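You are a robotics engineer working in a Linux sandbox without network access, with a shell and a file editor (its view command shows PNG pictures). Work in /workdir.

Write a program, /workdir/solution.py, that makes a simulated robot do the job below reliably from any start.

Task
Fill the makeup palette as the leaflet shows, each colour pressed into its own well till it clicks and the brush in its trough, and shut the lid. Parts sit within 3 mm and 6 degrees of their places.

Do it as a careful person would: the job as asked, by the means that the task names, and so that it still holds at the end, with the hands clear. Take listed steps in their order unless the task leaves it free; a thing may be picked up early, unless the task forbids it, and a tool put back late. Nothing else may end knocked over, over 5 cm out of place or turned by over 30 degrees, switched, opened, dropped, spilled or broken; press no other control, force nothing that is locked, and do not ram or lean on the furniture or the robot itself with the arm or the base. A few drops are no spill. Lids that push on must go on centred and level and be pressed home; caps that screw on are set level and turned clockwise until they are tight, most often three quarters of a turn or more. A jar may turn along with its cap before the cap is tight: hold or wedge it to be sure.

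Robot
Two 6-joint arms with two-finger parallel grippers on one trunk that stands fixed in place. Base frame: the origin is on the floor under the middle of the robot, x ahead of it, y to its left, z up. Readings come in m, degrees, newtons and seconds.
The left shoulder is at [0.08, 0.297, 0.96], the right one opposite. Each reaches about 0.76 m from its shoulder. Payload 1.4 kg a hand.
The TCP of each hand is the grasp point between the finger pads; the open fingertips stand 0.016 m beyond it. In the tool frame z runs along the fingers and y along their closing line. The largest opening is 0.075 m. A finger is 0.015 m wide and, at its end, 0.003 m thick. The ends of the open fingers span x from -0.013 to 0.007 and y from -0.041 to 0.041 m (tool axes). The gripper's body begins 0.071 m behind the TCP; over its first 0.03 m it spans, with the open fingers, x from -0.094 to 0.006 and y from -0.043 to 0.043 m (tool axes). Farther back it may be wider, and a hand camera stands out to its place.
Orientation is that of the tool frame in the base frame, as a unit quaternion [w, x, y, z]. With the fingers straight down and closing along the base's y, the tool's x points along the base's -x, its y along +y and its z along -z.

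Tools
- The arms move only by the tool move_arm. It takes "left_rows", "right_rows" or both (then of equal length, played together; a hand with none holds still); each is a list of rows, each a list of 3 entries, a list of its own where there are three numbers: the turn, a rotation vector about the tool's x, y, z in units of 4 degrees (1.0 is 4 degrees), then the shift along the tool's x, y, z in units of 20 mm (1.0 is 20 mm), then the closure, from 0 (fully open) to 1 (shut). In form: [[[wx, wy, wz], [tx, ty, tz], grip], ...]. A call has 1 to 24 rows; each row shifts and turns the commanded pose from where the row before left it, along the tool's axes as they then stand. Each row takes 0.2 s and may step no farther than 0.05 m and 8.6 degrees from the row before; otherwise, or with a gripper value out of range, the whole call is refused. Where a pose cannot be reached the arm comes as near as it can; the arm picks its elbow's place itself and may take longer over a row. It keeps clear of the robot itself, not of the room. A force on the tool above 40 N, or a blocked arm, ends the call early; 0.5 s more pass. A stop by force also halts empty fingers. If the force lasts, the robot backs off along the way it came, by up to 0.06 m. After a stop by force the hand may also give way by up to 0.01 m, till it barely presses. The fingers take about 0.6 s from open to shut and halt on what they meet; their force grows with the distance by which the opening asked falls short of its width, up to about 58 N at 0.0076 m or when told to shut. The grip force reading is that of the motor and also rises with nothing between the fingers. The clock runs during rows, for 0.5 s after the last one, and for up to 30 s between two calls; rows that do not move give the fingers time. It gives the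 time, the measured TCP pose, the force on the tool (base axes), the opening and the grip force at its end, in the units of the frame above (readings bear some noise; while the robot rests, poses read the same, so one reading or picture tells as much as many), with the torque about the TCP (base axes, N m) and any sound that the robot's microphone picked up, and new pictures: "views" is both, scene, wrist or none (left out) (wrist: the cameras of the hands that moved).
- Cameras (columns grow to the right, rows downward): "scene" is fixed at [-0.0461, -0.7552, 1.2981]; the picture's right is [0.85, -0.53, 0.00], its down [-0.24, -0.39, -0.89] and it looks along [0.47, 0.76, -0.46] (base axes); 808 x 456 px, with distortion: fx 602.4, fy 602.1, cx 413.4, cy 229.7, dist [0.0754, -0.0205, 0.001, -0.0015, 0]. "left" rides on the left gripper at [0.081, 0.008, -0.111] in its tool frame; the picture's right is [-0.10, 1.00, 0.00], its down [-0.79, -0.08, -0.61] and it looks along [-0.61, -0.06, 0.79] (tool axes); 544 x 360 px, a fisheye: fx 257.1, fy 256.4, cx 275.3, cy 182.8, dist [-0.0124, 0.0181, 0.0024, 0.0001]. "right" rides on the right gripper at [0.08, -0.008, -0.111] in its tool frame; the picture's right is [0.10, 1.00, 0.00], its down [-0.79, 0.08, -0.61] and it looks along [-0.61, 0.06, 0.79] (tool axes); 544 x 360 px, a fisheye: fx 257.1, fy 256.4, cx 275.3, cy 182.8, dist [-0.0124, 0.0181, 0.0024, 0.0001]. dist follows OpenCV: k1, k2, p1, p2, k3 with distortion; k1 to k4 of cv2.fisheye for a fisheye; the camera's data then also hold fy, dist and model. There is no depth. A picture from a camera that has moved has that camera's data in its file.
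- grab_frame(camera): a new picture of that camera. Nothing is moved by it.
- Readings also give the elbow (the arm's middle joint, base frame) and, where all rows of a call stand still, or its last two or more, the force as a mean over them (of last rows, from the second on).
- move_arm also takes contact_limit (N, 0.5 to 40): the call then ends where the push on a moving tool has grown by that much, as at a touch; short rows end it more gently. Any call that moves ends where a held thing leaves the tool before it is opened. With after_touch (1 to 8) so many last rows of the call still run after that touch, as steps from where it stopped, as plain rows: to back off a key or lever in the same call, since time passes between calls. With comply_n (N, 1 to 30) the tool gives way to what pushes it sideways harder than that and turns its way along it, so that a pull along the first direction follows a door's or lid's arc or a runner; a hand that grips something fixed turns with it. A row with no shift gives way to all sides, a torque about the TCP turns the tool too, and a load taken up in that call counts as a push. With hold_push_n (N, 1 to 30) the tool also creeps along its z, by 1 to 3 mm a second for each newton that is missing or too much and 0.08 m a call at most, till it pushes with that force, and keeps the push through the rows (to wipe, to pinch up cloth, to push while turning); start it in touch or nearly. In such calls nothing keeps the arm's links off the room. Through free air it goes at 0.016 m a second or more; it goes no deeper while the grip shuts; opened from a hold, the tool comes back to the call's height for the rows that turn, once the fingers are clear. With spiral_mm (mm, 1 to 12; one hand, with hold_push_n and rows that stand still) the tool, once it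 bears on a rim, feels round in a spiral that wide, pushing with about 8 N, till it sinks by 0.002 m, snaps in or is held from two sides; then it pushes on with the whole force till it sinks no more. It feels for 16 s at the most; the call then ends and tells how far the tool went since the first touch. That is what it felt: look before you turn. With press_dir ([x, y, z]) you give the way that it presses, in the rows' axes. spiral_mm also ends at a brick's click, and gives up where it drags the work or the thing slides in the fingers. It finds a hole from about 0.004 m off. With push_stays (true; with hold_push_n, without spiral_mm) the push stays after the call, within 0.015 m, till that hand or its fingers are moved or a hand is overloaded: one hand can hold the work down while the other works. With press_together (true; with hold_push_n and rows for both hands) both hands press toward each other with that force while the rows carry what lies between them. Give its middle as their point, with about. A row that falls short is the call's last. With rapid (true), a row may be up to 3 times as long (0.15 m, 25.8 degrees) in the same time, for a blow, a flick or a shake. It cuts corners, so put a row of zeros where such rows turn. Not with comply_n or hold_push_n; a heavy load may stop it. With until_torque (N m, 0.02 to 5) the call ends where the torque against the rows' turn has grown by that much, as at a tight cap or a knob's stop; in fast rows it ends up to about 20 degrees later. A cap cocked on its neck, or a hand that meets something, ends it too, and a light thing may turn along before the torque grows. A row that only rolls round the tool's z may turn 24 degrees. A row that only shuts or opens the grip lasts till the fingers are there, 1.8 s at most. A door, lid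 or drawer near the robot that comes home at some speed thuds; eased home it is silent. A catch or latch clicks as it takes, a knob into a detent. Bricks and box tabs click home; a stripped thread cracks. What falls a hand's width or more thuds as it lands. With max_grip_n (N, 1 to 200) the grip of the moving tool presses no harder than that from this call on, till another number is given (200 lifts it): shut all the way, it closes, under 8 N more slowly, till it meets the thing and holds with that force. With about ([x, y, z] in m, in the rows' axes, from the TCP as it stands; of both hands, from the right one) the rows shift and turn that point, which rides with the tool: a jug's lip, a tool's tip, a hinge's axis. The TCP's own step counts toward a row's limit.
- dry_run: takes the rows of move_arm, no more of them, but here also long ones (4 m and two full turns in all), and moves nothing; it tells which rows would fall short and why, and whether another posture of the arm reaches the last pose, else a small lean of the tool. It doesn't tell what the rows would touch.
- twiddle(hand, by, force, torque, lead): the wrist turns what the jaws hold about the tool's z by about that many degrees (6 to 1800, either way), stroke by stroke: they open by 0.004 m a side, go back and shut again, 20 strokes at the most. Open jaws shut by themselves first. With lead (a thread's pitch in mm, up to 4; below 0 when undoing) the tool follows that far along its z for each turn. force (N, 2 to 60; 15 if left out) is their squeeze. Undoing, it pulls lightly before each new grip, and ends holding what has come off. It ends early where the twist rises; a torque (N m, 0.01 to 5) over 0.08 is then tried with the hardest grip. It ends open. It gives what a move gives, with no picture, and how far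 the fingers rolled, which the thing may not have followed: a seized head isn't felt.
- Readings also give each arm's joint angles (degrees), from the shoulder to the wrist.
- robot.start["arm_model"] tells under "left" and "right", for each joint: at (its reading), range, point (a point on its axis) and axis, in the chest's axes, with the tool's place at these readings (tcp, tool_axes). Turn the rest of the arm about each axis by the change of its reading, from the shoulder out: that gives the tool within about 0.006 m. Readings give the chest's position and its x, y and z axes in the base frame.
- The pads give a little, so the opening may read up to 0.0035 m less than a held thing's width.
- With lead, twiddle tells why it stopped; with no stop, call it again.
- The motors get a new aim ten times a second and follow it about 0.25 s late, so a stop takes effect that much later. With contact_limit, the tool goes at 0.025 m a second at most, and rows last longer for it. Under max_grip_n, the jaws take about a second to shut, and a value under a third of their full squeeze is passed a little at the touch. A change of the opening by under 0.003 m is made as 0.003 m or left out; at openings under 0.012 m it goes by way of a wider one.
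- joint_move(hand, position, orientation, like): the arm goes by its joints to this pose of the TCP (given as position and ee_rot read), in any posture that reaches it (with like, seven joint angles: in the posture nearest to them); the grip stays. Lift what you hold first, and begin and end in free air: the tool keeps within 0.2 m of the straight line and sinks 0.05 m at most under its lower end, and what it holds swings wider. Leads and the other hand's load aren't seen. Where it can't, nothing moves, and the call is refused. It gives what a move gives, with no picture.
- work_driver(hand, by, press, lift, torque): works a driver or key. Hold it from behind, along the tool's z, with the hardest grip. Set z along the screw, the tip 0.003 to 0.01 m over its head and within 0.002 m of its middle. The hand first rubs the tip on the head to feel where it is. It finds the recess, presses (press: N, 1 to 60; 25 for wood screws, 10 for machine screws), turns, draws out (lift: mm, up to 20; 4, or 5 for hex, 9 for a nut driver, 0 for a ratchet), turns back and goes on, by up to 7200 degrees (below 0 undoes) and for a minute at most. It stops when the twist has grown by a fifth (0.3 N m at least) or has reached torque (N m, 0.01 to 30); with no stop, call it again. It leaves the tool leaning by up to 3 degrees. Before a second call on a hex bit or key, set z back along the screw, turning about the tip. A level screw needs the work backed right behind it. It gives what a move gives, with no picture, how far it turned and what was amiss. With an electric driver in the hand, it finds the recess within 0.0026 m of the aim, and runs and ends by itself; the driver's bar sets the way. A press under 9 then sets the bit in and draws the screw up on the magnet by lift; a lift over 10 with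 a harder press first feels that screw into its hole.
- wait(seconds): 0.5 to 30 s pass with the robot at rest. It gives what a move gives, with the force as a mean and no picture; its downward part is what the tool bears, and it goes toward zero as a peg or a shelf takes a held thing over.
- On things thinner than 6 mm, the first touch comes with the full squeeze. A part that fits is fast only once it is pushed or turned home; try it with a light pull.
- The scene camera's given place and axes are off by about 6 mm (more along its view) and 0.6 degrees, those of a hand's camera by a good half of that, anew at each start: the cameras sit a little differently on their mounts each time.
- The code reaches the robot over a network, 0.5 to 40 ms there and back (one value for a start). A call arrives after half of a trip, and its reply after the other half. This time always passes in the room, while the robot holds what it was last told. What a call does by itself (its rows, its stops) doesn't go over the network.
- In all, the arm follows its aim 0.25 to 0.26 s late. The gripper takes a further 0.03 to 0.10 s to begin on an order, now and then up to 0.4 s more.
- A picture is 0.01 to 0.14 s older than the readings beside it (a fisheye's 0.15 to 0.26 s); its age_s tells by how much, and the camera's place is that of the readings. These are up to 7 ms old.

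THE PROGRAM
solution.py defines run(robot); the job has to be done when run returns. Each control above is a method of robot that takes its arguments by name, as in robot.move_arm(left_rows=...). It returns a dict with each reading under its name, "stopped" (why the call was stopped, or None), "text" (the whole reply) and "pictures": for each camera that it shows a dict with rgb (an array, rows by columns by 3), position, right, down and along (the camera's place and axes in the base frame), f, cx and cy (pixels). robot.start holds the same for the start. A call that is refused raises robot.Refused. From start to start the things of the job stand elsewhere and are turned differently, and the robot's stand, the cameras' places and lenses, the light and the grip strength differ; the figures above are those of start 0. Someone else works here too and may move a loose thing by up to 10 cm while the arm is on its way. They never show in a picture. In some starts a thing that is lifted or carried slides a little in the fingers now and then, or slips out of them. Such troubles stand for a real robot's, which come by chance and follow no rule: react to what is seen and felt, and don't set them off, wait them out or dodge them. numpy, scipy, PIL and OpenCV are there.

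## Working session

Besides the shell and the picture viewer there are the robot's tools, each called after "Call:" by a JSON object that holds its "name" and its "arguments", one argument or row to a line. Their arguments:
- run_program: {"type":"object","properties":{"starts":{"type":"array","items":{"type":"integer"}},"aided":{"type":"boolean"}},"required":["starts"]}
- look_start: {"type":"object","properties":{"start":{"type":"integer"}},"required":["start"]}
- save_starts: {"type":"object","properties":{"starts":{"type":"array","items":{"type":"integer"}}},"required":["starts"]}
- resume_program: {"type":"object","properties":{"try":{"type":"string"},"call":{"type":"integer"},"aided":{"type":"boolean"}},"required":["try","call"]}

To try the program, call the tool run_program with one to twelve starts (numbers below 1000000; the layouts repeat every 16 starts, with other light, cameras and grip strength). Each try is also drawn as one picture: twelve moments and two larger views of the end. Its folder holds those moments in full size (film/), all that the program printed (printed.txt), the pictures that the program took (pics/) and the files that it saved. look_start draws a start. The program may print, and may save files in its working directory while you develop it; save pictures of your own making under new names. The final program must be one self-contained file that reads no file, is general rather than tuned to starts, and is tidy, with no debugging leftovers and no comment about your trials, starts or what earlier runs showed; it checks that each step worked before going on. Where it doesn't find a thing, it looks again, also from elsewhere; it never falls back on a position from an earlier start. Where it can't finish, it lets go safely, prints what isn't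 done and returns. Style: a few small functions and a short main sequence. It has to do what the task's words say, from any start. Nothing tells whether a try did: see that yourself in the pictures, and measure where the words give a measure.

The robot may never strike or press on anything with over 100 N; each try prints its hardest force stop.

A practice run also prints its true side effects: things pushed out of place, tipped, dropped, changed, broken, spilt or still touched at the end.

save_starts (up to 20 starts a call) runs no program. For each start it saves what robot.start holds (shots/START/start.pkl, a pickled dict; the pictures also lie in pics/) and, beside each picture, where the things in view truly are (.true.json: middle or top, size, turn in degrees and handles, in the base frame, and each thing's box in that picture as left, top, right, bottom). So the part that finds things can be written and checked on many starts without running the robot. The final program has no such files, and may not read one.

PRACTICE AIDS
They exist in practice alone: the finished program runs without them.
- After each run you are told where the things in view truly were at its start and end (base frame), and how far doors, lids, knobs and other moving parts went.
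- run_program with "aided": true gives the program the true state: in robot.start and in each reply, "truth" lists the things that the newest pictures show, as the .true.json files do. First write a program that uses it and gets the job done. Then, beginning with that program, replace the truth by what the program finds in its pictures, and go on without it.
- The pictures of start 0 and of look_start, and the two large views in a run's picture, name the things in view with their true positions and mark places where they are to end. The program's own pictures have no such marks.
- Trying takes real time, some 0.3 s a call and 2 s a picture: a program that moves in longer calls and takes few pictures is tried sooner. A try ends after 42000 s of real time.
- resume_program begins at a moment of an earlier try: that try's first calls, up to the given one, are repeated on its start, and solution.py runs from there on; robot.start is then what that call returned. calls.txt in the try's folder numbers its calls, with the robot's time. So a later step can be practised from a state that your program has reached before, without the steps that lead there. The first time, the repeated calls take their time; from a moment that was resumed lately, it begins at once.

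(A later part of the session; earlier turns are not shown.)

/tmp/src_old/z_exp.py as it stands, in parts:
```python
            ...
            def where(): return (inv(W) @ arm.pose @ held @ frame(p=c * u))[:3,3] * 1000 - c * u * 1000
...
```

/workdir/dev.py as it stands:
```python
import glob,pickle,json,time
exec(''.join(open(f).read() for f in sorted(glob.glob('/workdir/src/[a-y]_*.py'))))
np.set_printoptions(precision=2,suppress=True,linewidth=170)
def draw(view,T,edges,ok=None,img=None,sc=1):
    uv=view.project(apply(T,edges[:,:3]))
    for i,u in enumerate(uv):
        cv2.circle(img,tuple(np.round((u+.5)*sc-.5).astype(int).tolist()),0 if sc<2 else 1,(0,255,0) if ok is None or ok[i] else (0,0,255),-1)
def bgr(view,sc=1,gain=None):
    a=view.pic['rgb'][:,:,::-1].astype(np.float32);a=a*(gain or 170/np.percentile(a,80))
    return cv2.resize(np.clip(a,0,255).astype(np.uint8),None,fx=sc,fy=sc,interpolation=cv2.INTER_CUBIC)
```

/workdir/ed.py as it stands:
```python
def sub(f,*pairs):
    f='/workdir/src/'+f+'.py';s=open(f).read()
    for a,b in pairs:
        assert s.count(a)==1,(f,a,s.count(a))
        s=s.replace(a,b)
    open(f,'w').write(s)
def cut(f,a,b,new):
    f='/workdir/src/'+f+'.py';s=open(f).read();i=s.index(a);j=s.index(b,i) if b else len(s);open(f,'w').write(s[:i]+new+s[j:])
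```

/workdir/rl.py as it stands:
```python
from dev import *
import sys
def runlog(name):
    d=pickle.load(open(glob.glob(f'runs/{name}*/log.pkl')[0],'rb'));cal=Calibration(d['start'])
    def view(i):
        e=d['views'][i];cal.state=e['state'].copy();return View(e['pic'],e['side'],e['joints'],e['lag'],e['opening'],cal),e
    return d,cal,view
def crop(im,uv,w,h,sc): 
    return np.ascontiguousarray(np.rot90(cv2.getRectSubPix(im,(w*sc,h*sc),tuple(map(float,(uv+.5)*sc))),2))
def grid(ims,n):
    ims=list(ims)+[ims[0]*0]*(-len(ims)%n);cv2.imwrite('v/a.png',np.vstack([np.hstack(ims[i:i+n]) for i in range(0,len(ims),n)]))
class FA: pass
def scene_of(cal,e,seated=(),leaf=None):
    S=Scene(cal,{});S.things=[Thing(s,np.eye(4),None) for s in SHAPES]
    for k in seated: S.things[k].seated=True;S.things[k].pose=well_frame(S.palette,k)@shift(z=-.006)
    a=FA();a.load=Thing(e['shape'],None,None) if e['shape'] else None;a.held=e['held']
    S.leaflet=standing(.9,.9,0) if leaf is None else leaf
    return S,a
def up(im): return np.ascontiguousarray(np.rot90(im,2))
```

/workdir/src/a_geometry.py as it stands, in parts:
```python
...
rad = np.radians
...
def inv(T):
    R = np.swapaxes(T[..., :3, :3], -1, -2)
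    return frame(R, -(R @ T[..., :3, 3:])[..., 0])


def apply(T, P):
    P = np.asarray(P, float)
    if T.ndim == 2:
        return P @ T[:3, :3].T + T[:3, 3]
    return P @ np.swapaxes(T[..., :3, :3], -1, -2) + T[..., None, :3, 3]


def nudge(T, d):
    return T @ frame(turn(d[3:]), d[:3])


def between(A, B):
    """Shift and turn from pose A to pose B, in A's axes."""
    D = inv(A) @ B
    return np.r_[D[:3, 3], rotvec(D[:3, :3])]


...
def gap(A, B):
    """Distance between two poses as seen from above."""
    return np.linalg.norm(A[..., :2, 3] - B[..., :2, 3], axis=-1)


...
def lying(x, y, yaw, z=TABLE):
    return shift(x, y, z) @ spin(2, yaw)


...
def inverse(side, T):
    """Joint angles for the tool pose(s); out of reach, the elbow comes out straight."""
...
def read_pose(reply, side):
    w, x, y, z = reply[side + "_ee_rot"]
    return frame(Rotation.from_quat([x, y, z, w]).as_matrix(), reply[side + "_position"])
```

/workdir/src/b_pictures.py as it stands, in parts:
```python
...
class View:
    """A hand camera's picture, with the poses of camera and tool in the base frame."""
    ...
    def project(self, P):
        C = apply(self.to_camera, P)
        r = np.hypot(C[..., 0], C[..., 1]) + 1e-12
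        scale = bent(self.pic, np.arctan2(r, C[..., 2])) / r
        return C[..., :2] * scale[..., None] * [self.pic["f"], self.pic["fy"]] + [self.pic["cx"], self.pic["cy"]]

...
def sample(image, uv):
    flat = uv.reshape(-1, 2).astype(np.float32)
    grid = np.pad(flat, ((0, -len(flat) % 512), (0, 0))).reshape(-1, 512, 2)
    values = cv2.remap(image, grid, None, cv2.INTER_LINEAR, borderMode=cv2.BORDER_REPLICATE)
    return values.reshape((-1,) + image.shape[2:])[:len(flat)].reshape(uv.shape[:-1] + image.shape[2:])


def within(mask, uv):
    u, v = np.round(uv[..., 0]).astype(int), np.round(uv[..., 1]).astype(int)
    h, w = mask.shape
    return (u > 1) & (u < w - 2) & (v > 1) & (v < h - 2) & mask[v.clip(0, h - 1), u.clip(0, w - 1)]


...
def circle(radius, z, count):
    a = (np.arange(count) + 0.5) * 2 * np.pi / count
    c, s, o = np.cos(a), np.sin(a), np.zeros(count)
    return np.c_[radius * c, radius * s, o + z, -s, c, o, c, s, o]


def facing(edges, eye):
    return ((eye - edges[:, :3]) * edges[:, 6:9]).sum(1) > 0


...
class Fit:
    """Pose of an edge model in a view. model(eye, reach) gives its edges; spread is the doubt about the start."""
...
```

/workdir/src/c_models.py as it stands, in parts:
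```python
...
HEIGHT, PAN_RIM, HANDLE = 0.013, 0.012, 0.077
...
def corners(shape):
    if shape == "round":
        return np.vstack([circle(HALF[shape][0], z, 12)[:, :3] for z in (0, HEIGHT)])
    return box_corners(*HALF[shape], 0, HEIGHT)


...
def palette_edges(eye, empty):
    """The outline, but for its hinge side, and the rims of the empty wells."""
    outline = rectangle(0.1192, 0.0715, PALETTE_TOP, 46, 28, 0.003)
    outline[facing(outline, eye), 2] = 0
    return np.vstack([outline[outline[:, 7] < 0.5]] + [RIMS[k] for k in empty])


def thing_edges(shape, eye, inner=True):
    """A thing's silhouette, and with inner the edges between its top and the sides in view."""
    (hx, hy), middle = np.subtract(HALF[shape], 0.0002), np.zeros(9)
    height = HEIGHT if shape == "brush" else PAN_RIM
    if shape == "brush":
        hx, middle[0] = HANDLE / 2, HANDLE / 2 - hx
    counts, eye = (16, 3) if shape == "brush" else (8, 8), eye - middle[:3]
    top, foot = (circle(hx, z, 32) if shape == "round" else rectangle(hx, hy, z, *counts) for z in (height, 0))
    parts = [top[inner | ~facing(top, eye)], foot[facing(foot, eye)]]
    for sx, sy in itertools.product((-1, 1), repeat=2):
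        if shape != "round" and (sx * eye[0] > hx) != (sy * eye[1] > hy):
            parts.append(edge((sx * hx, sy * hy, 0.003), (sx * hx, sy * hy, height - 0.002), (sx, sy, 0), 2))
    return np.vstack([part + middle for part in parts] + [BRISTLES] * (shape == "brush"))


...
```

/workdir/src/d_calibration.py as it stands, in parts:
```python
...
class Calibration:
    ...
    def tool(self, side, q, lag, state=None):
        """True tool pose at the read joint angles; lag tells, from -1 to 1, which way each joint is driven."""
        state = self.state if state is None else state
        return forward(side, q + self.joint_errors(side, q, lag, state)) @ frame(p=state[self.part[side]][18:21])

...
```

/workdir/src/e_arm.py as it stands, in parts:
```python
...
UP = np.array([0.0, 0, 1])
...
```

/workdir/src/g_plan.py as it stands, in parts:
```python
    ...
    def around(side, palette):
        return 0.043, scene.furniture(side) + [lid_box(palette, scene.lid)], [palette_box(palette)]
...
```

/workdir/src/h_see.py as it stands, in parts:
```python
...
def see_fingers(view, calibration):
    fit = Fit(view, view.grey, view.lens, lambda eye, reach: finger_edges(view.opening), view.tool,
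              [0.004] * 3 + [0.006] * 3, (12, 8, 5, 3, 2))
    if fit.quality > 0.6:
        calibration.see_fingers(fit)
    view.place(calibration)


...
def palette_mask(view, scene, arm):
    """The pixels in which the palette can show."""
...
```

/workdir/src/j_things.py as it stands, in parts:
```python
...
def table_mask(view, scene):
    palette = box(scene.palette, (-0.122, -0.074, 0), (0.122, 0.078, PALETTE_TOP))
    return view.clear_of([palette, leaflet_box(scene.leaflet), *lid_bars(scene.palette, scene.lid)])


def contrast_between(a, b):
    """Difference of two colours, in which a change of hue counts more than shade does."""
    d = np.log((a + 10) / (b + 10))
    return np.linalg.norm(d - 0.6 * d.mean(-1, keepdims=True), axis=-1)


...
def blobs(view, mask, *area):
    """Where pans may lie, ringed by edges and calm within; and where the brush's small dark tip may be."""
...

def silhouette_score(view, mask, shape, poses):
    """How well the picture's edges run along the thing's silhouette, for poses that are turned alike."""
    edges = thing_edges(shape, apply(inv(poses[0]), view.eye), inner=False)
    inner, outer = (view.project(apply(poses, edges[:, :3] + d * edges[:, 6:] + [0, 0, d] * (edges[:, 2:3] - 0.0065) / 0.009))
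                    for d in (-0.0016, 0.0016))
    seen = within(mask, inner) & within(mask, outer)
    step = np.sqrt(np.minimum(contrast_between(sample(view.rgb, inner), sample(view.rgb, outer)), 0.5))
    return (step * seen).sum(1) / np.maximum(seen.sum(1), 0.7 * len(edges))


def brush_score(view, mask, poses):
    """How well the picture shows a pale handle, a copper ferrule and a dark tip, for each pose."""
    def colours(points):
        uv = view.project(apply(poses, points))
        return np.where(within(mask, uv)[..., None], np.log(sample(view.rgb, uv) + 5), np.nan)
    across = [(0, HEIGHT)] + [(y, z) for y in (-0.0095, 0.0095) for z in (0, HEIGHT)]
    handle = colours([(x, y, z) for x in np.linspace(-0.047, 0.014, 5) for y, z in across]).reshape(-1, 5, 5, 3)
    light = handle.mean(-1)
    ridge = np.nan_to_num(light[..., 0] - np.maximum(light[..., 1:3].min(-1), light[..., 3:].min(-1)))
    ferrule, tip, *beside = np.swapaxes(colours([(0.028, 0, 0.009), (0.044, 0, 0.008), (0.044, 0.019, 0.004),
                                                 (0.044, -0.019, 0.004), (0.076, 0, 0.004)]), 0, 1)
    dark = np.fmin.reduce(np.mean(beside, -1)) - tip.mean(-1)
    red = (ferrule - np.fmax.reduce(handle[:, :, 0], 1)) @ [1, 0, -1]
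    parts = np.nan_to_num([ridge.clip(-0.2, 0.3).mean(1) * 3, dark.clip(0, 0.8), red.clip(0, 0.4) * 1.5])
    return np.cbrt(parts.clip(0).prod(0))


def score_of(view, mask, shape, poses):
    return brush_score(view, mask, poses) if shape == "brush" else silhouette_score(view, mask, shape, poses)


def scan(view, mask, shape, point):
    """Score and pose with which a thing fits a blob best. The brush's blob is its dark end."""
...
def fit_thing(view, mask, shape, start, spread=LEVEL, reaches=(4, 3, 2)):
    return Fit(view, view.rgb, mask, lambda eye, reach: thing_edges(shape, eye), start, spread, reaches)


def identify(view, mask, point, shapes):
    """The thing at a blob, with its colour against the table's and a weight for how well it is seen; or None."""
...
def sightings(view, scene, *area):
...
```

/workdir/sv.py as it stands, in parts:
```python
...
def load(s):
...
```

View /workdir/v/a.png

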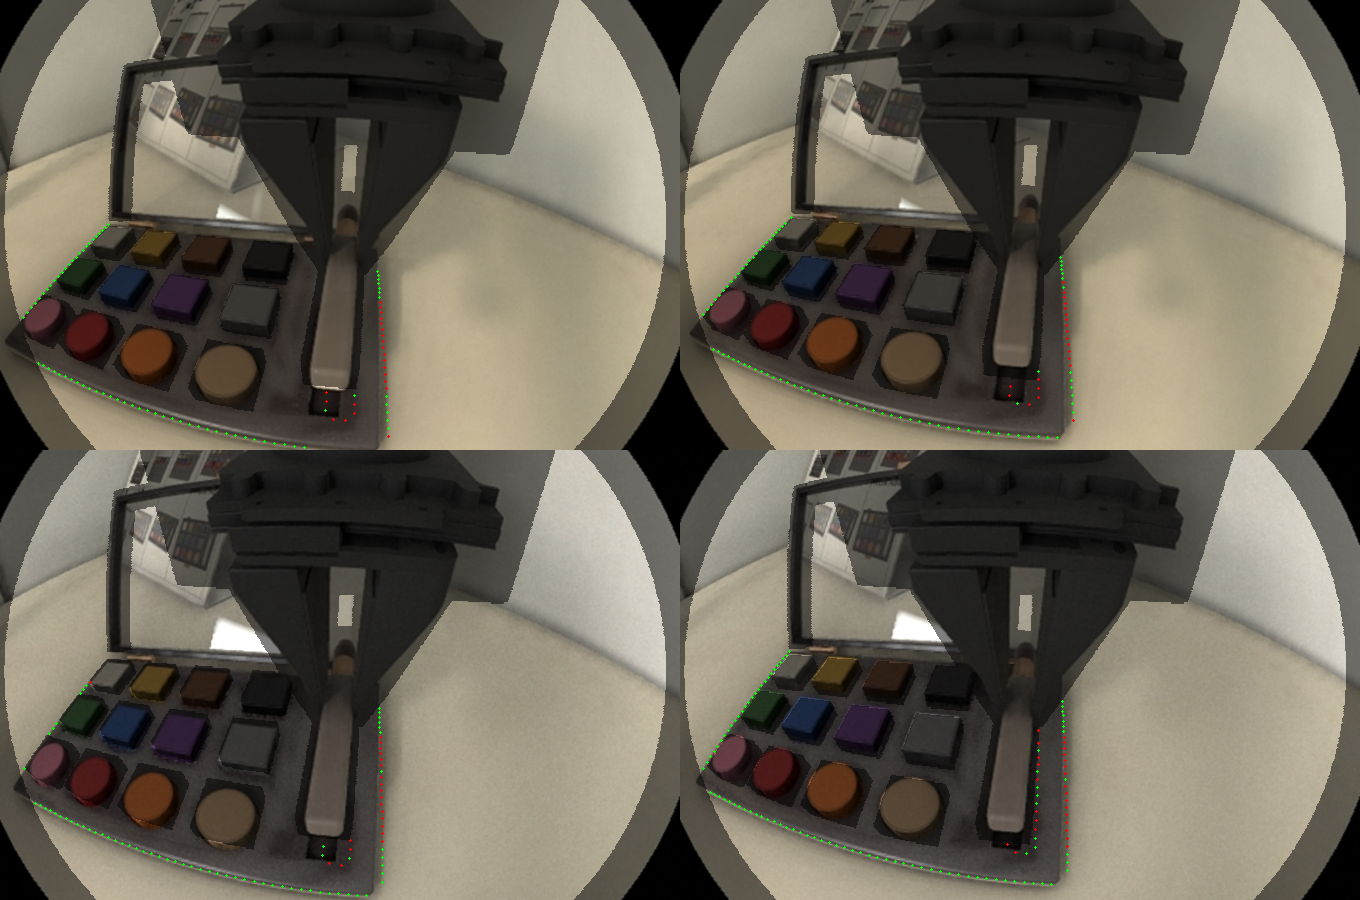

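```bash
cd /workdir && cat > t2.py <<'E'
from rl import *
ims=[]
for run,i in (('021_start16',111),('021_start18',76)):
    d,cal,view=runlog(run);v,e=view(i);S,a=scene_of(cal,e,range(12))
    m=palette_mask(v,S,a);sc=2.5
    im=bgr(v,sc)
    ed=palette_edges(apply(inv(S.palette),v.eye),[12]);draw(v,S.palette,ed,within(m,v.project(apply(S.palette,ed[:,:3]))),im,sc)
    for R in ((8,),(8,5),(8,5,3),(5,),(5,3),(5,3,2)):
        f=Fit(v,v.grey,m,lambda eye,reach:palette_edges(eye,[12] if reach<=5 else ()),S.palette,[.004]*3+[.02]*3,R)
        print(R,f.quality,between(S.palette,f.pose)*[1000,1000,1000,57,57,57])
    ims.append(up(im)[380:,:900])
grid(ims,1)
E
OMP_NUM_THREADS=1 python3 t2.py
```

```text
(8,) 0.8279569892473119 [ 3.06  1.94 -6.25 -1.04  3.99  1.13]
(8, 5) 0.79 [ 4.84  2.25 -8.07 -1.57  5.63  1.77]
(8, 5, 3) 0.7722772277227723 [ 5.37  2.34 -8.5  -1.67  6.05  1.88]
(5,) 0.9696969696969697 [ 1.    0.77 -0.89  0.28  0.53 -0.1 ]
(5, 3) 0.9690721649484536 [ 1.05  0.93 -1.12  0.51  0.63 -0.06]
(5, 3, 2) 0.9789473684210527 [ 1.1   1.04 -1.31  0.69  0.7  -0.04]
(8,) 0.78125 [  3.12   2.64 -10.29  -1.1    7.14   1.51]
(8, 5) 0.7706422018348624 [  5.01   2.83 -12.64  -1.57   9.25   1.93]
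(8, 5, 3) 0.7603305785123967 [  4.71   2.57 -11.81  -1.6    8.6    1.83]
(5,) 0.9897959183673469 [-0.24  0.97 -0.69  0.21  0.68  0.07]
(5, 3) 1.0 [-0.27  0.96 -0.62  0.22  0.62  0.06]
(5, 3, 2) 1.0 [-0.28  0.96 -0.61  0.24  0.61  0.06]
```

View /workdir/v/a.png

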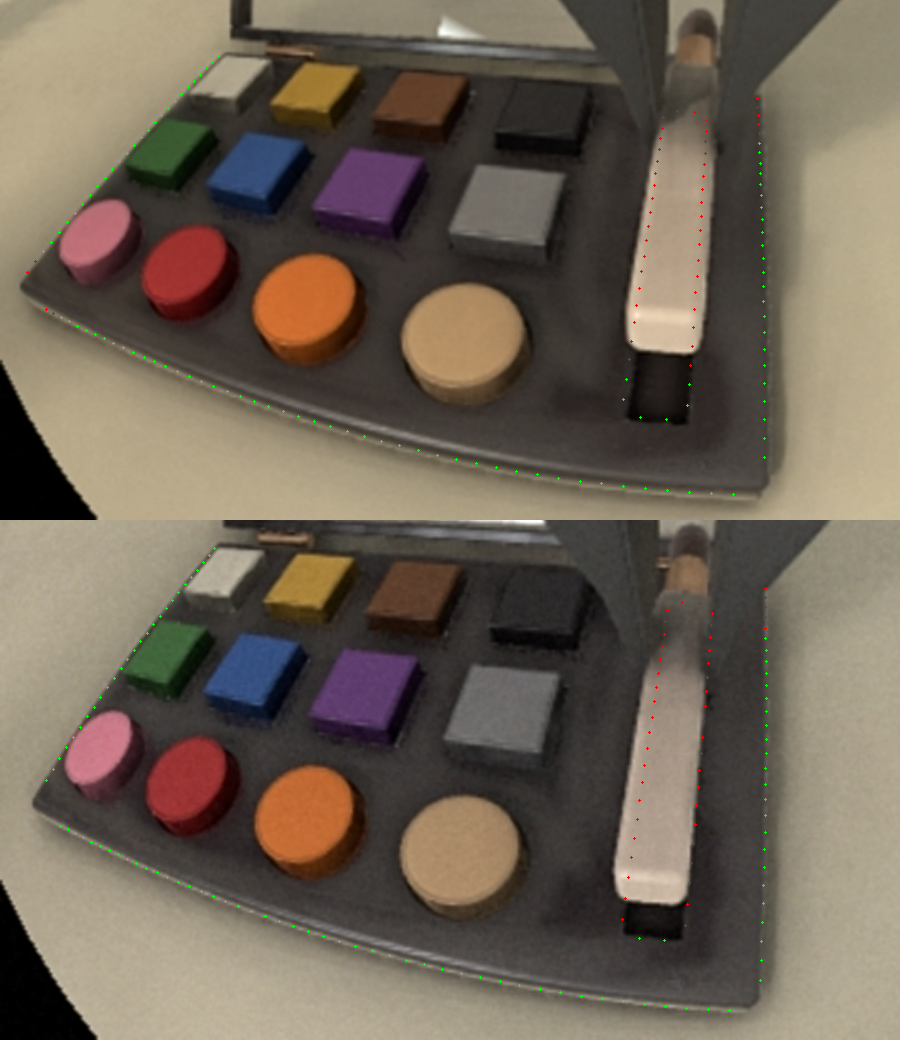

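```bash
cd /workdir && cat >> rl.py <<'E'
def calls(d,cal,side,a,b):
    """replay commanded poses; print cmd vs measured"""
    cmd=read_pose(d['start'],side);cal.state=[e for e in d['views'] if e['call']<=a+1][-1]['state']
    for i,e in enumerate(d['log'][:b]):
        o=e['o']
        if e['name']=='joint_move' and e['kw']['hand']==side: cmd=read_pose(d['log'][i-1]['o'],side)
        rows=e['kw'].get(side+'_rows',[])
        for w,t,g in rows: cmd=nudge(cmd,np.r_[np.array(t)*.02,np.array(w)*rad(4)])
        if o.get('stopped'): cmd=read_pose(o,side)
        if i>=a:
            q=inverse(side,read_pose(o,side));qc=inverse(side,cmd);T=cal.tool(side,q,np.tanh((qc-q)/.002))
            print(i,len(rows),'p',T[:3,3]*1000,'cmd-meas',(cmd[:3,3]-read_pose(o,side)[:3,3])*1000,'dq',np.degrees(qc-q),'F',np.array(o[side+'_contact_force']),'op %.1f'%(o[side+'_opening']*1000))
E
cat > t2.py <<'E'
from rl import *
np.set_printoptions(precision=1,floatmode='fixed')
for run,side,a,b in (('021_start18','left',200,210),('021_start18','right',525,533),('021_start18','right',680,688),('021_start20','left',49,57),('021_start16','left',348,353)):
    d,cal,view=runlog(run);print(run);calls(d,cal,side,a,b)
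E
OMP_NUM_THREADS=1 python3 t2.py; grep -A8 "drag left" runs/021_start16/trace.txt | head -12;  grep -h "drag" runs/021_start{18,20}/trace.txt
```

```text
021_start18
200 3 p [345.8 -27.5 763.7] cmd-meas [-1.8  4.0 -6.8] dq [ 0.3  0.2  1.3 -1.3 -0.3 -0.3] F [-0.2 -0.1  2.4] op 47.9
201 2 p [345.3 -27.5 759.0] cmd-meas [ -1.7   3.7 -10.6] dq [ 0.1  0.9  1.1 -1.6  0.1 -0.0] F [ 1.5 -3.2  4.9] op 47.9
202 1 p [345.2 -27.4 759.0] cmd-meas [ -1.6   3.6 -10.6] dq [ 0.1  0.9  1.1 -1.5  0.1 -0.0] F [ 0.5 -2.5  4.5] op 47.9
203 1 p [343.7 -23.4 761.5] cmd-meas [ 0.4 -1.5  7.9] dq [-0.4 -1.4  0.6 -0.2  0.7 -0.3] F [ 6.1 -7.2 -3.1] op 47.9
204 2 p [346.8 -29.5 767.1] cmd-meas [ 3.3 -3.5  8.4] dq [-0.2 -1.1 -0.2 -0.0  0.4 -0.0] F [-2.9  2.4 -1.2] op 47.9
205 1 p [342.4 -24.8 761.9] cmd-meas [ 3.4 -0.9  6.7] dq [ 0.2 -1.1  0.3 -0.4  0.0 -0.6] F [ 2.8 -3.3 -1.4] op 47.9
206 2 p [346.9 -31.0 768.3] cmd-meas [ 0.8  1.5 -1.6] dq [ 0.2  0.5 -0.5  0.5 -0.0 -0.2] F [-3.2  4.7  1.1] op 47.9
207 1 p [343.2 -24.9 762.6] cmd-meas [ 2.5 -0.1  5.2] dq [ 0.2 -1.1  0.8 -0.7 -0.1 -0.2] F [ 5.1 -7.7 -3.5] op 47.9
208 1 p [347.0 -28.6 767.8] cmd-meas [-1.2 -0.3 -2.1] dq [-0.0  0.3  0.1 -0.2 -0.3  0.1] F [-4.5  4.4  0.6] op 47.9
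209 1 p [343.0 -25.2 761.8] cmd-meas [ 2.8 -1.4  6.5] dq [ 0.0 -1.0  0.3 -0.3  0.3  0.0] F [ 5.6 -7.5 -2.6] op 47.9
021_start18
525 1 p [312.2 117.9 757.2] cmd-meas [-1.0 -0.1 -9.4] dq [ 0.2  0.9  0.5 -1.3 -0.4 -0.4] F [-3.4 -5.9  2.9] op 47.6
526 1 p [311.7 117.1 759.7] cmd-meas [-0.0  1.9  9.2] dq [ 0.2 -1.5  0.8 -0.3 -0.3 -0.4] F [ 6.3  7.3 -3.7] op 47.6
527 2 p [313.5 122.6 767.1] cmd-meas [-0.1  2.7  8.0] dq [ 0.2 -1.2  0.6 -0.4 -0.2 -0.5] F [ 6.5  7.7 -1.7] op 47.6
528 1 p [310.0 117.9 759.2] cmd-meas [1.5 2.3 7.8] dq [-0.1 -1.3  0.8 -0.7  0.0 -0.3] F [4.7 7.3 0.1] op 47.6
529 2 p [312.6 122.5 766.8] cmd-meas [1.2 0.5 3.3] dq [-0.0 -0.2 -0.4  0.5 -0.3 -0.2] F [-2.1 -1.9 -0.7] op 47.6
530 1 p [310.8 118.1 760.6] cmd-meas [1.2 2.2 6.5] dq [-0.0 -1.3  1.1 -1.0  0.0 -0.1] F [ 2.8  5.9 -0.4] op 47.6
531 1 p [312.2 122.1 767.2] cmd-meas [1.7 2.4 6.7] dq [ 0.0 -0.7 -0.2  0.1 -0.3 -0.1] F [-0.5 -1.4 -2.6] op 47.6
532 1 p [309.8 118.8 759.2] cmd-meas [2.5 1.9 7.7] dq [-0.1 -1.1  0.4 -0.4  0.0  0.2] F [ 3.2  5.7 -0.3] op 47.6
021_start18
680 1 p [ 513.6 -172.2  755.5] cmd-meas [ -0.9  -0.7 -12.9] dq [-0.2  1.4  0.6 -1.8  0.5 -0.2] F [-4.0 -0.5  5.2] op 33.9
681 1 p [ 513.3 -170.8  758.5] cmd-meas [ 3.5  1.8 11.5] dq [-0.1 -1.4 -0.1  0.3  0.5 -0.2] F [ 1.8 -0.8 -2.8] op 33.9
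682 1 p [ 517.6 -171.3  764.0] cmd-meas [ 2.7 -0.5  9.4] dq [-0.3 -1.4  0.5 -0.2  0.6  0.2] F [-1.4  0.4 -3.1] op 33.9
683 1 p [ 513.3 -171.1  758.3] cmd-meas [1.9 0.2 7.8] dq [-0.2 -1.4  0.9 -0.6  0.6 -0.1] F [10.9  3.5 -3.1] op 33.9
684 2 p [ 516.6 -171.7  764.0] cmd-meas [ 3.5 -1.0  8.9] dq [-0.4 -1.1  0.1  0.1  0.6  0.2] F [-3.2 -0.9 -1.0] op 33.9
685 1 p [ 514.8 -171.7  759.8] cmd-meas [ 1.3 -0.8  6.2] dq [-0.3 -1.4  1.2 -0.8  0.6  0.2] F [ 4.6  1.8 -1.6] op 33.9
686 1 p [ 510.7 -173.1  760.5] cmd-meas [ 4.6 -1.0  9.1] dq [-0.3 -1.2  0.2 -0.3  0.2 -0.0] F [-4.9 -0.3 -0.7] op 33.9
687 2 p [ 521.2 -170.4  767.2] cmd-meas [-2.8 -1.3 -5.3] dq [-0.0  0.5  0.3 -0.1 -0.2 -0.6] F [-1.7 -1.0  0.7] op 33.9
021_start20
49 1 p [229.4   5.7 758.9] cmd-meas [-2.8  0.6 -8.8] dq [-0.2  1.7  0.3 -1.6 -0.4 -0.1] F [-0.7  3.7  8.2] op 47.9
50 1 p [224.1  10.0 764.0] cmd-meas [ 1.1 -0.3  3.5] dq [ 0.1 -0.9  0.4 -0.3  0.1  0.5] F [ 2.7 -3.6 -5.1] op 47.9
51 2 p [229.5   1.5 768.6] cmd-meas [ 2.2 -1.1 -0.6] dq [ 0.3  0.4 -0.4 -0.1 -0.1  0.0] F [0.4 0.0 0.8] op 47.9
52 2 p [224.6  11.6 762.3] cmd-meas [ 1.2 -1.2  3.0] dq [ 0.1 -0.7  0.4 -0.5 -0.2 -0.1] F [ 1.2 -2.0 -0.8] op 47.9
53 2 p [230.9   3.9 768.9] cmd-meas [-0.1 -2.1  0.3] dq [-0.1  0.2 -0.4  0.2 -0.3 -0.2] F [-2.0  2.9 -0.1] op 47.9
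54 2 p [224.7  10.8 762.6] cmd-meas [-1.0 -0.7  0.1] dq [-0.1 -0.2  0.5 -0.7 -0.2 -0.1] F [ 1.5 -0.6 -0.2] op 47.9
55 2 p [228.4   3.2 768.0] cmd-meas [ 1.7 -2.3  2.2] dq [ 0.1 -0.1 -0.5  0.4 -0.3 -0.4] F [-0.8  1.6 -0.2] op 47.9
56 1 p [224.8  10.4 763.1] cmd-meas [ 2.1 -1.1  2.6] dq [ 0.2 -0.5  0.1 -0.2 -0.2 -0.5] F [ 3.0 -4.2 -3.2] op 47.9
021_start16
348 2 p [415.5  34.1 765.0] cmd-meas [ 2.6 -0.3 -9.4] dq [ 0.3  1.6 -0.7 -0.8 -0.2  0.2] F [-5.2  3.6  2.8] op 42.7
349 1 p [412.3  34.8 764.6] cmd-meas [ 4.8 -1.0 -9.5] dq [ 0.2  1.2  0.2 -2.3  0.1  0.1] F [-2.2  1.4  2.8] op 17.9
350 14 p [441.6  53.9 772.3] cmd-meas [0.0 0.0 0.0] dq [0.0 0.0 0.0 0.0 0.0 0.0] F [ 0.9 -0.1 -1.2] op 0.0
351 1 p [441.8  54.0 772.2] cmd-meas [ 0.0 -0.1  0.1] dq [-0.0  0.0 -0.0  0.0  0.0  0.0] F [ 0.8 -0.6 -0.1] op 40.0
352 6 p [441.3  56.8 820.3] cmd-meas [ 3.6 -3.4  9.9] dq [-0.1 -0.8 -0.8  0.4 -0.1  0.1] F [-0.7  0.8 -3.2] op 40.0
 443.7 342 drag left (0.464,0.013,-88) (0.477,0.046,-62)
 458.5 343  route -> left 2 [413.7  34.2 813. ] yaw 2 tilt -12
 460.6 345  look -> #35 left
 460.6 345  check_palette -> True surprise 3.64 [4.7 5.6 0.2]
 462.5 346  settle -> [ 1.7  1.3 -1.9]
 465.5 349  touch -> 4.00 err [-1.1 -1.1  1.8] F 2.80
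 471.2 351  ** stopped in row 14 (left hand): the held thing left the tool; the commanded pose is now the measured one None
 473.9 353 recover !! stopped in row 14 (left hand): the held thing left the tool; the commanded pose is now the measured one
 476.2 355 fill 8 0.15 right 19.00
--
 587.2 425 drag left (0.484,0.044,-69) (0.463,0.024,-50)
 587.9 426  route -> left 2 [430.9  47.7 813. ] yaw 21 tilt -12
 463.5 358 plan_drag -> ('(0.449,-0.009,-53)', 'left', [11]) cpu 17
 511.1 382 drag left (0.482,-0.011,-87) (0.449,-0.009,-53)
 534.0 398 drag -> (0.445,-0.024,-56)
 755.7 563 plan_drag -> ('(0.355,0.057,-77)', 'right', []) cpu 8
 755.7 563 drag right (0.366,-0.046,-90) (0.355,0.057,-77)
 781.3 576 drag -> (0.367,0.056,-79)
```

```bash
cd /workdir && cat > t2.py <<'E'
from rl import *
ims=[]
for run,i,p in (('021_start20',13,(0.229,0.007)),('021_start20',58,(0.339,-0.451)),('021_start20',60,(0.34,-0.454)),('021_start18',53,(0.314,0.125))):
    d,cal,view=runlog(run);v,e=view(i);S,a=scene_of(cal,e)
    see_fingers(v,cal)
    m=table_mask(v,S);im=bgr(v,1.25);im[cv2.resize(m.astype(np.uint8),None,fx=1.25,fy=1.25)==0]//=2
    P=lying(*p,0);b=blobs(v,m,*around(P,.17))
    for q in b[0]: cv2.circle(im,tuple(np.round(v.project(q)*1.25).astype(int).tolist()),3,(0,255,0),-1)
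    cv2.circle(im,tuple(np.round(v.project(P[:3,3])*1.25).astype(int).tolist()),4,(0,0,255),1)
    print([(t.shape,t.pose[:2,3],t.weight) for t in sightings(v,S,*around(P,.17))])
    for q in b[0]:
        if np.linalg.norm(q-P[:3,3])<.04:
            for sh in ('square','round'):
                sc,pose=scan(v,m,sh,q);f=fit_thing(v,m,sh,pose);print('  ',sh,sc,f.quality,f.seen.mean(),f.pose[:3,3]*1000)
    print([t['centre'] for t in e['truth'] if 'pan' in t['name'] and np.linalg.norm(t['centre']-P[:3,3])<.1])
    ims.append(up(im))
grid(ims,2)
E
OMP_NUM_THREADS=1 python3 t2.py
```

```text
[]
   square 0.3734092977311876 0.5909090909090909 1.0 [228.27   5.72 740.63]
   round 0.35734766721725464 0.5957446808510638 1.0 [227.88   5.35 739.76]
   square 0.2028351624806722 0.15384615384615385 1.0 [201.43  -8.07 739.72]
   round 0.18221983313560486 0.1276595744680851 1.0 [210.85 -10.53 739.83]
[[0.235, 0.01, 0.746], [0.195, -0.074, 0.746]]
[('round', array([ 0.34, -0.45]), np.float64(0.658983451536643))]
   square 0.3854385217030843 0.5681818181818182 1.0 [ 340.27 -452.62  738.75]
   round 0.4089867174625397 0.7872340425531915 1.0 [ 338.79 -452.81  740.34]
   square 0.18445753229075465 0.15217391304347827 0.8846153846153846 [ 368.   -470.41  739.72]
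   round 0.1957209421240765 0.13157894736842105 0.8085106382978723 [ 372.44 -468.85  740.  ]
   square 0.18150035266218514 0.1590909090909091 0.8461538461538461 [ 375.37 -461.44  740.21]
   round 0.18910831875271267 0.175 0.851063829787234 [ 375.55 -462.6   739.8 ]
   square 0.16095425022972953 0.11538461538461539 1.0 [ 320.04 -434.38  740.15]
   round 0.13486343622207642 0.0851063829787234 1.0 [ 319.45 -432.03  740.02]
[[0.354, -0.444, 0.746]]
[('round', array([ 0.34, -0.45]), np.float64(0.2838164251207729))]
   square 0.37343692779541016 0.6590909090909091 1.0 [ 340.71 -453.37  738.13]
   round 0.39106684923171997 0.6521739130434783 1.0 [ 338.68 -453.46  740.79]
   square 0.17386259752161362 0.1346153846153846 1.0 [ 375.58 -458.1   740.12]
   round 0.1711328625679016 0.10638297872340426 1.0 [ 377.  -458.2  739.9]
   square 0.18741114934285483 0.15217391304347827 0.8846153846153846 [ 366.44 -472.63  739.77]
   round 0.18497769037882486 0.125 0.851063829787234 [ 366.38 -472.66  739.77]
   square 0.17102369997236463 0.17307692307692307 1.0 [ 314.62 -464.11  740.14]
   round 0.15709012746810913 0.10869565217391304 1.0 [ 314.15 -464.84  739.99]
[[0.354, -0.444, 0.746]]
[('round', array([0.31, 0.12]), np.float64(0.4649758454106278))]
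   square 0.4030779202779134 0.6346153846153846 1.0 [314.18 122.37 738.97]
   round 0.42120036482810974 0.717391304347826 1.0 [313.65 121.98 740.31]
[[0.319, 0.122, 0.746]]
```

View /workdir/v/a.png

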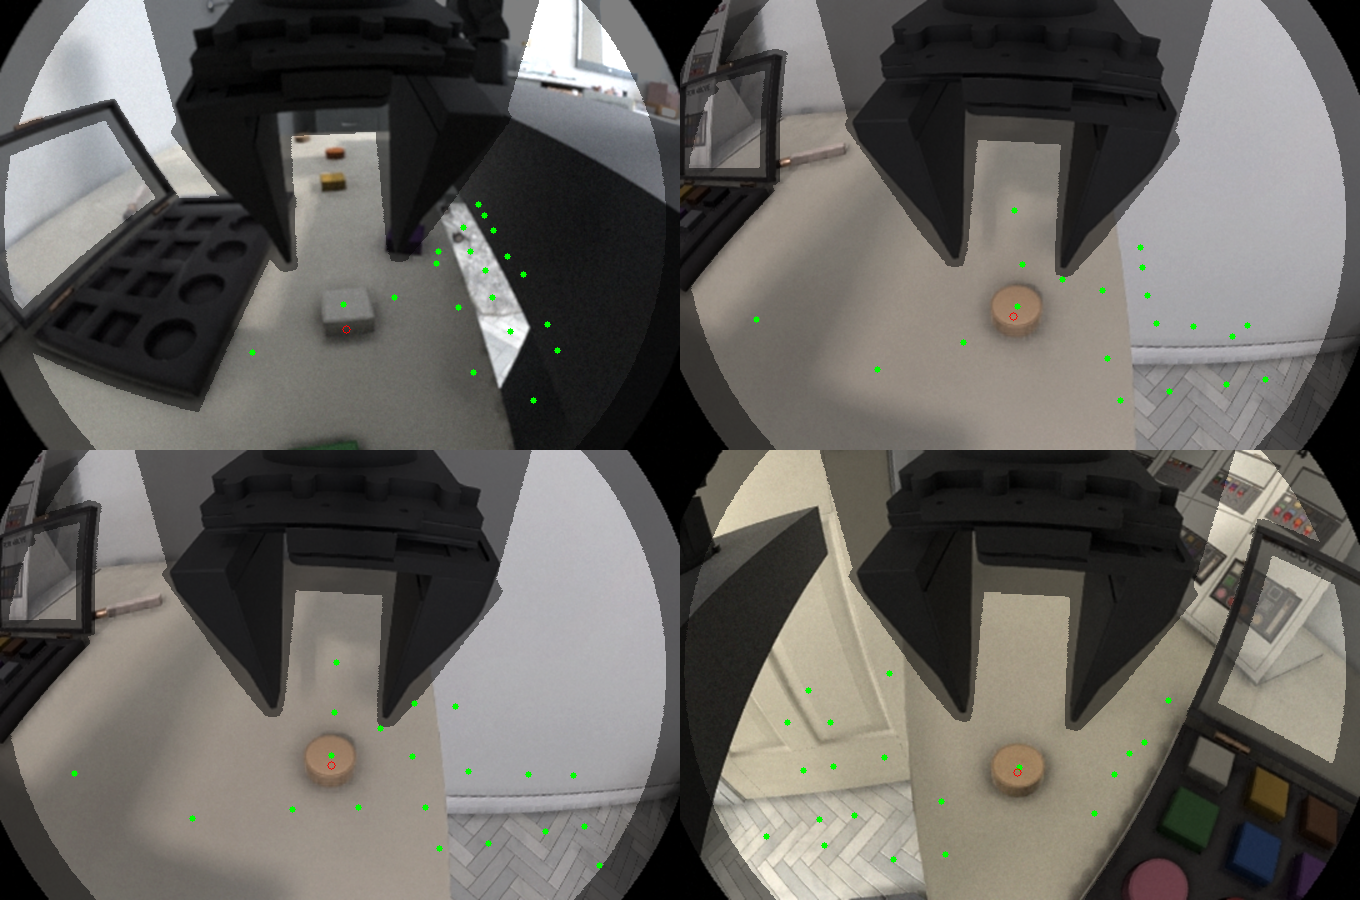

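```bash
cd /workdir && cat > t2.py <<'E'
from rl import *
ims=[];ims2=[]
for run,i,p,sh in (('021_start20',13,(0.228,0.006),'square'),('021_start20',58,(0.339,-0.452),'round'),('021_start20',60,(0.339,-0.453),'round'),('021_start18',53,(0.314,0.122),'round')):
    d,cal,view=runlog(run);v,e=view(i);S,a=scene_of(cal,e)
    see_fingers(v,cal)
    m=table_mask(v,S);sc=5;im=bgr(v,sc)
    s,pose=scan(v,m,sh,p);f=fit_thing(v,m,sh,pose)
    c=v.project(apply(f.pose,(0,0,.006)))
    ims2.append(crop(im,c,66,60,sc))
    draw(v,f.pose,f.edges,f.matched,im,sc);ims.append(crop(im,c,66,60,sc))
    print(np.round(f.contrast*100).astype(int))
grid(ims2+ims,4)
E
OMP_NUM_THREADS=1 python3 t2.py
```

```text
[ 5  6  8  9 10 11  4  8  7  7  9  9 10 10  3  9  5  3  3  3  4  3  4  3  1  2  1  1  1  1  1  1  6  7  7  8  8  7  7  7  4 10  6 11]
[8 7 5 5 4 5 5 6 6 7 7 7 8 9 8 8 8 7 9 9 8 8 7 5 5 6 7 8 8 9 9 9 5 4 4 5 5 6 5 5 4 5 5 0 2 4 5]
[7 7 6 4 5 5 5 4 6 7 6 7 9 8 8 6 8 7 8 9 7 7 6 6 4 5 6 8 9 8 8 9 4 3 4 4 5 5 5 6 6 7 4 0 4 4]
[ 7  6  3  4  5  4  5  5  5  5  5  5  6  6  6  6  6  6  8  9  9 11 14 15 21 18 15 10  8 10  8  8  6  4  0  0  8 11 14 14 15 14 11  9  6  6]
```

View /workdir/v/a.png

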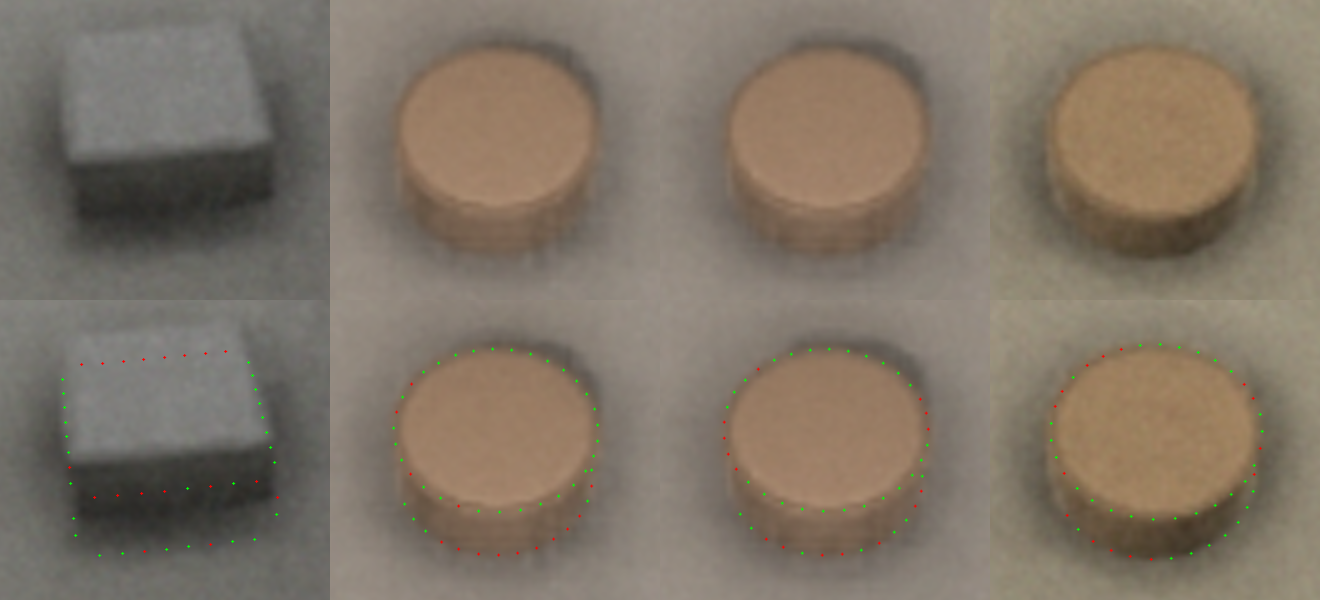

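```bash
cd /workdir && grep -h check_load runs/021*/trace.txt | awk '{printf "%s ",$5}'; echo; grep -h "ease_in ->" runs/021*/trace.txt | awk '{printf "%s ",$5}'; echo; ls /tmp/sv*.pkl | wc -l; cat > t4.py <<'E'
# regression for sightings: python3 t4.py PART  (views of logged runs)
from rl import *
import collections
def cases(runs):
    for run in runs:
        d,cal,view=runlog(run)
        for i,e in enumerate(d['views']):
            if e['shape'] or i%1: continue
            if not e['state'][-3]: e['state']=d['views'][min(10,len(d['views'])-1)]['state']
            if not e['state'][-3]: continue
            yield run,i,cal,view
R=collections.Counter();bad=[]
for run,i,cal,view in cases(sys.argv[1:]):
    v,e=view(i)
    T=[t for t in e['truth'] if ('pan' in t['name'] or 'brush' in t['name']) and t['centre'][2]<.749]
    if i>=10 and v.opening>.07 and i%3: continue
    S,a=scene_of(cal,e);m=table_mask(v,S)
    low=v.tool[2,3]<.85
    if v.tool[2,3]<.78: continue
    seen=sightings(v,S,*(around(v.tool,.17) if low else ()))
    for t in T:
        sh={'eye':'square','blu':'round','pal':'brush'}[t['name'][:3]];P=lying(*t['centre'][:2],rad(t['yaw']))
        r=np.linalg.norm(v.eye-P[:3,3])
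        if not within(m,v.project(apply(P,corners(sh)*1.3))).all() or r>.55 or (low and gap(P,v.tool)>.13): continue
        n=[s for s in seen if gap(s.pose,P)<.028];key=('near' if r<.25 else 'mid' if r<.4 else 'far')
        res='miss' if not n else 'ok' if n[0].shape==sh else 'shape'
        R[key,res]+=1
        if res!='ok' and key=='near': bad.append((run[-2:],i,sh,res))
    for s in seen:
        if not any(np.linalg.norm(s.pose[:2,3]-t['centre'][:2])<.03 for t in T): R['false','big' if s.weight>.3 else 'small']+=1
print(sorted(R.items()));print(bad)
E
export OMP_NUM_THREADS=1 OPENBLAS_NUM_THREADS=1; time (python3 t4.py 021_start16 & python3 t4.py 021_start18 021_start20; wait)
```

```text
1.00 1.00 0.81 0.97 0.59 1.00 1.00 0.85 0.94 0.82 0.97 0.97 0.37 1.00 1.00 0.77 0.66 0.81 0.56 0.88 0.68 0.97 0.75 0.77 0.92 0.96 0.96 1.00 0.81 0.74 0.96 0.78 0.94 0.97 0.91 0.97 0.88 0.91 0.88 0.84 0.79 0.81 0.25 0.92 0.88 1.00 0.89 0.97 1.00 0.86 0.93 0.82 0.81 0.42 0.87 0.91 0.93 
True True True True True True True True True True True True True True True True True True True True True True True True True True True True True True True True True True True True True True True 
14
[(('false', 'big'), 27), (('false', 'small'), 95), (('far', 'miss'), 1), (('far', 'ok'), 40), (('far', 'shape'), 1), (('mid', 'ok'), 22), (('near', 'ok'), 20)]
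[]
[(('false', 'big'), 11), (('false', 'small'), 72), (('far', 'miss'), 2), (('far', 'ok'), 64), (('far', 'shape'), 1), (('mid', 'miss'), 3), (('mid', 'ok'), 43), (('near', 'ok'), 50)]
[]
real	1m14.554s
user	2m0.781s
sys	0m1.718s
```

```bash
cd /workdir && cat > t5.py <<'E'
# close views: quality of scan+fit with the known shape, from jittered points
from rl import *
import dev
rng=np.random.default_rng(0);C=[]
for run in ('020','021_start16','021_start18','021_start20'):
    d,cal,view=runlog(run)
    for i,e in enumerate(d['views']):
        if e['shape'] or e['tool'][2,3]>.85 or e['opening']<.045: continue
        v,e=view(i);see_fingers(v,cal);S,a=scene_of(cal,e);m=table_mask(v,S)
        tip=apply(v.tool,(0,0,.012 if v.tool[2,3]<.78 else .03))
        T=[t for t in e['truth'] if 'pan' in t['name'] and t['centre'][2]<.749 and np.linalg.norm(t['centre'][:2]-tip[:2])<.03]
        if not T: continue
        sh={'eye':'square','blu':'round'}[T[0]['name'][:3]]
        fs=[fit_thing(v,m,sh,lying(*(tip[:2]+[dx,dy]),rad(T[0]['yaw'])),reaches=(5,4,3,2)) for dx in (-.008,-.004,0,.004,.008) for dy in (-.008,-.004,0,.004,.008)]
        f=max(fs,key=lambda f:f.quality);C.append((run[-2:],i,v,m,sh,f.pose,f.quality))
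pickle.dump([(r,i,v.pic,v.side,v.joints,v.lag,v.opening,v.tool,v.camera,m,sh,P,q) for r,i,v,m,sh,P,q in C],open('/tmp/close.pkl','wb'))
print(len(C),np.sort([c[-1] for c in C])[:20])
E
cat > t6.py <<'E'
from rl import *
rng=np.random.default_rng(0)
class K:
    def __init__(s,t,c): s.t,s.c=t,c
    def tool(s,*a): return s.t
    def mount(s,*a): return inv(s.t)@s.c
bad=[];sc=[];wrong=0
for r,i,pic,side,q,lag,op,tool,cam,m,sh,P,qq in pickle.load(open('/tmp/close.pkl','rb')):
    v=View(pic,side,q,lag,op,K(tool,cam))
    for rep in range(2):
        p=P[:3,3]+rng.uniform(-.005,.005,3)
        s,pose=scan(v,m,sh,p);f=fit_thing(v,m,sh,pose);sc.append(s)
        if gap(f.pose,P)>.002: bad.append((r,i,sh,round(gap(f.pose,P)*1000),round(f.quality,2),round(qq,2)))
    t=identify(v,m,p,('square','round'));wrong+=(t is None or t.shape!=sh)
print(bad,np.sort(sc)[:8],wrong)
E
export OMP_NUM_THREADS=1 OPENBLAS_NUM_THREADS=1; python3 t5.py; python3 t6.py | sed 's/np.float64//g'
cat > /tmp/e.py <<'E'
import sys; sys.path.insert(0,'/workdir')
from ed import *
cut('j_things','def silhouette_score(','def brush_score(','''def pan_score(view, mask, shape, poses):
    """How well the picture's edges run along those of a pan, for poses that are turned alike."""
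    eye = apply(inv(poses[0]), view.eye)
    edges = thing_edges(shape, eye)
    rise = np.where(facing(edges, eye), np.minimum(np.abs(edges[:, 2] - PAN_RIM / 2) / -0.008, 0), 0.7)
    across = 0.0014 * (edges[:, 6:] + np.outer(rise, UP))
    inner, outer = (view.project(apply(poses, edges[:, :3] + d)) for d in (-across, across))
    seen = within(mask, inner) & within(mask, outer)
    step = np.sqrt(np.minimum(contrast_between(sample(view.rgb, inner), sample(view.rgb, outer)), 0.5))
    return (step * seen).sum(1) / np.maximum(seen.sum(1), 0.7 * len(edges))


''')
sub('j_things',('else silhouette_score(','else pan_score('))
sub('c_models',('def thing_edges(shape, eye, inner=True):\n    """A thing\'s silhouette, and with inner the edges between its top and the sides in view."""','def thing_edges(shape, eye):\n    """A thing\'s silhouette, and the edges between its top and the sides in view."""'),('top[inner | ~facing(top, eye)]','top'))
E
python3 /tmp/e.py; python3 t6.py | sed 's/np.float64//g'
```

```text
111 [0.56 0.66 0.72 0.73 0.74 0.74 0.77 0.8  0.81 0.81 0.82 0.82 0.83 0.83 0.83 0.83 0.84 0.85 0.85 0.85]
[('20', 11, 'square', 6, (0.89), (0.91)), ('20', 11, 'square', 6, (0.89), (0.91)), ('18', 58, 'round', 2, (0.7), (0.81)), ('20', 13, 'square', 5, (0.61), (0.9)), ('20', 13, 'square', 5, (0.68), (0.9)), ('20', 16, 'square', 3, (0.81), (0.83)), ('20', 17, 'square', 7, (0.57), (0.82)), ('20', 17, 'square', 5, (0.59), (0.82)), ('20', 18, 'square', 6, (0.43), (0.82)), ('20', 18, 'square', 5, (0.32), (0.82)), ('20', 43, 'square', 6, (0.5), (0.77))] [0.33 0.34 0.34 0.34 0.35 0.35 0.36 0.37] 5
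[('20', 11, 'square', 6, (0.89), (0.91)), ('20', 11, 'square', 6, (0.89), (0.91)), ('18', 58, 'round', 2, (0.7), (0.81)), ('20', 13, 'square', 5, (0.61), (0.9)), ('20', 16, 'square', 4, (0.51), (0.83)), ('20', 16, 'square', 5, (0.63), (0.83)), ('20', 38, 'square', 13, (0.5), (0.56)), ('20', 38, 'square', 3, (0.52), (0.56)), ('20', 43, 'square', 7, (0.4), (0.77))] [0.31 0.31 0.33 0.34 0.34 0.34 0.35 0.35] 4
```

```bash
cd /workdir && cat > t2.py <<'E'
from rl import *
class K:
    def __init__(s,t,c): s.t,s.c=t,c
    def tool(s,*a): return s.t
    def mount(s,*a): return inv(s.t)@s.c
A=[];B=[];C=[]
L=pickle.load(open('/tmp/close.pkl','rb'))
for n,(r,i,pic,side,q,lag,op,tool,cam,m,sh,P,qq) in enumerate(L):
    if r!='20' or (i not in (13,16,38,43,18) if n>16 else i!=11): continue
    v=View(pic,side,q,lag,op,K(tool,cam));sc=3
    s,pose=scan(v,m,sh,P[:3,3]+[.003,.003,0]);f=fit_thing(v,m,sh,pose)
    c=v.project(apply(P,(0,0,.006)));im=bgr(v,sc);A.append(crop(im,c,76,80,sc))
    for T,O in ((P,B),(pose,C)):
        im=bgr(v,sc);draw(v,T,thing_edges(sh,apply(inv(T),v.eye)),None,im,sc);O.append(crop(im,c,76,80,sc))
    print(i,P[:3,3]*1000,pan_score(v,m,sh,P[None]),s,between(P,pose)*[1000,1000,1000,57,57,57])
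grid(A+B+C,len(A))
E
python3 t2.py
```

```text
11 [308.41 124.22 738.09] [0.38] 0.3848967185387245 [  3.    -0.05   1.9    0.32   0.47 -80.13]
13 [229.39   0.3  741.74] [0.41] 0.3951737330510066 [  0.01   0.01  -1.74  -0.76  -0.56 178.19]
16 [228.01   3.24 741.82] [0.35] 0.350189208984375 [   3.93    5.42   -1.87   -0.43   -0.45 -108.75]
18 [227.89   4.09 741.63] [0.35] 0.3340497450395064 [  -5.92    0.99   -1.61   -0.29    0.15 -138.78]
38 [197.94 -81.73 738.68] [0.41] 0.43061274748582107 [-0.18  2.99  1.34  0.37 -0.33 -6.67]
43 [217.34 162.29 741.71] [0.32] 0.3138589859008789 [  -2.53   -5.42   -1.79    0.21    1.18 -164.07]
```

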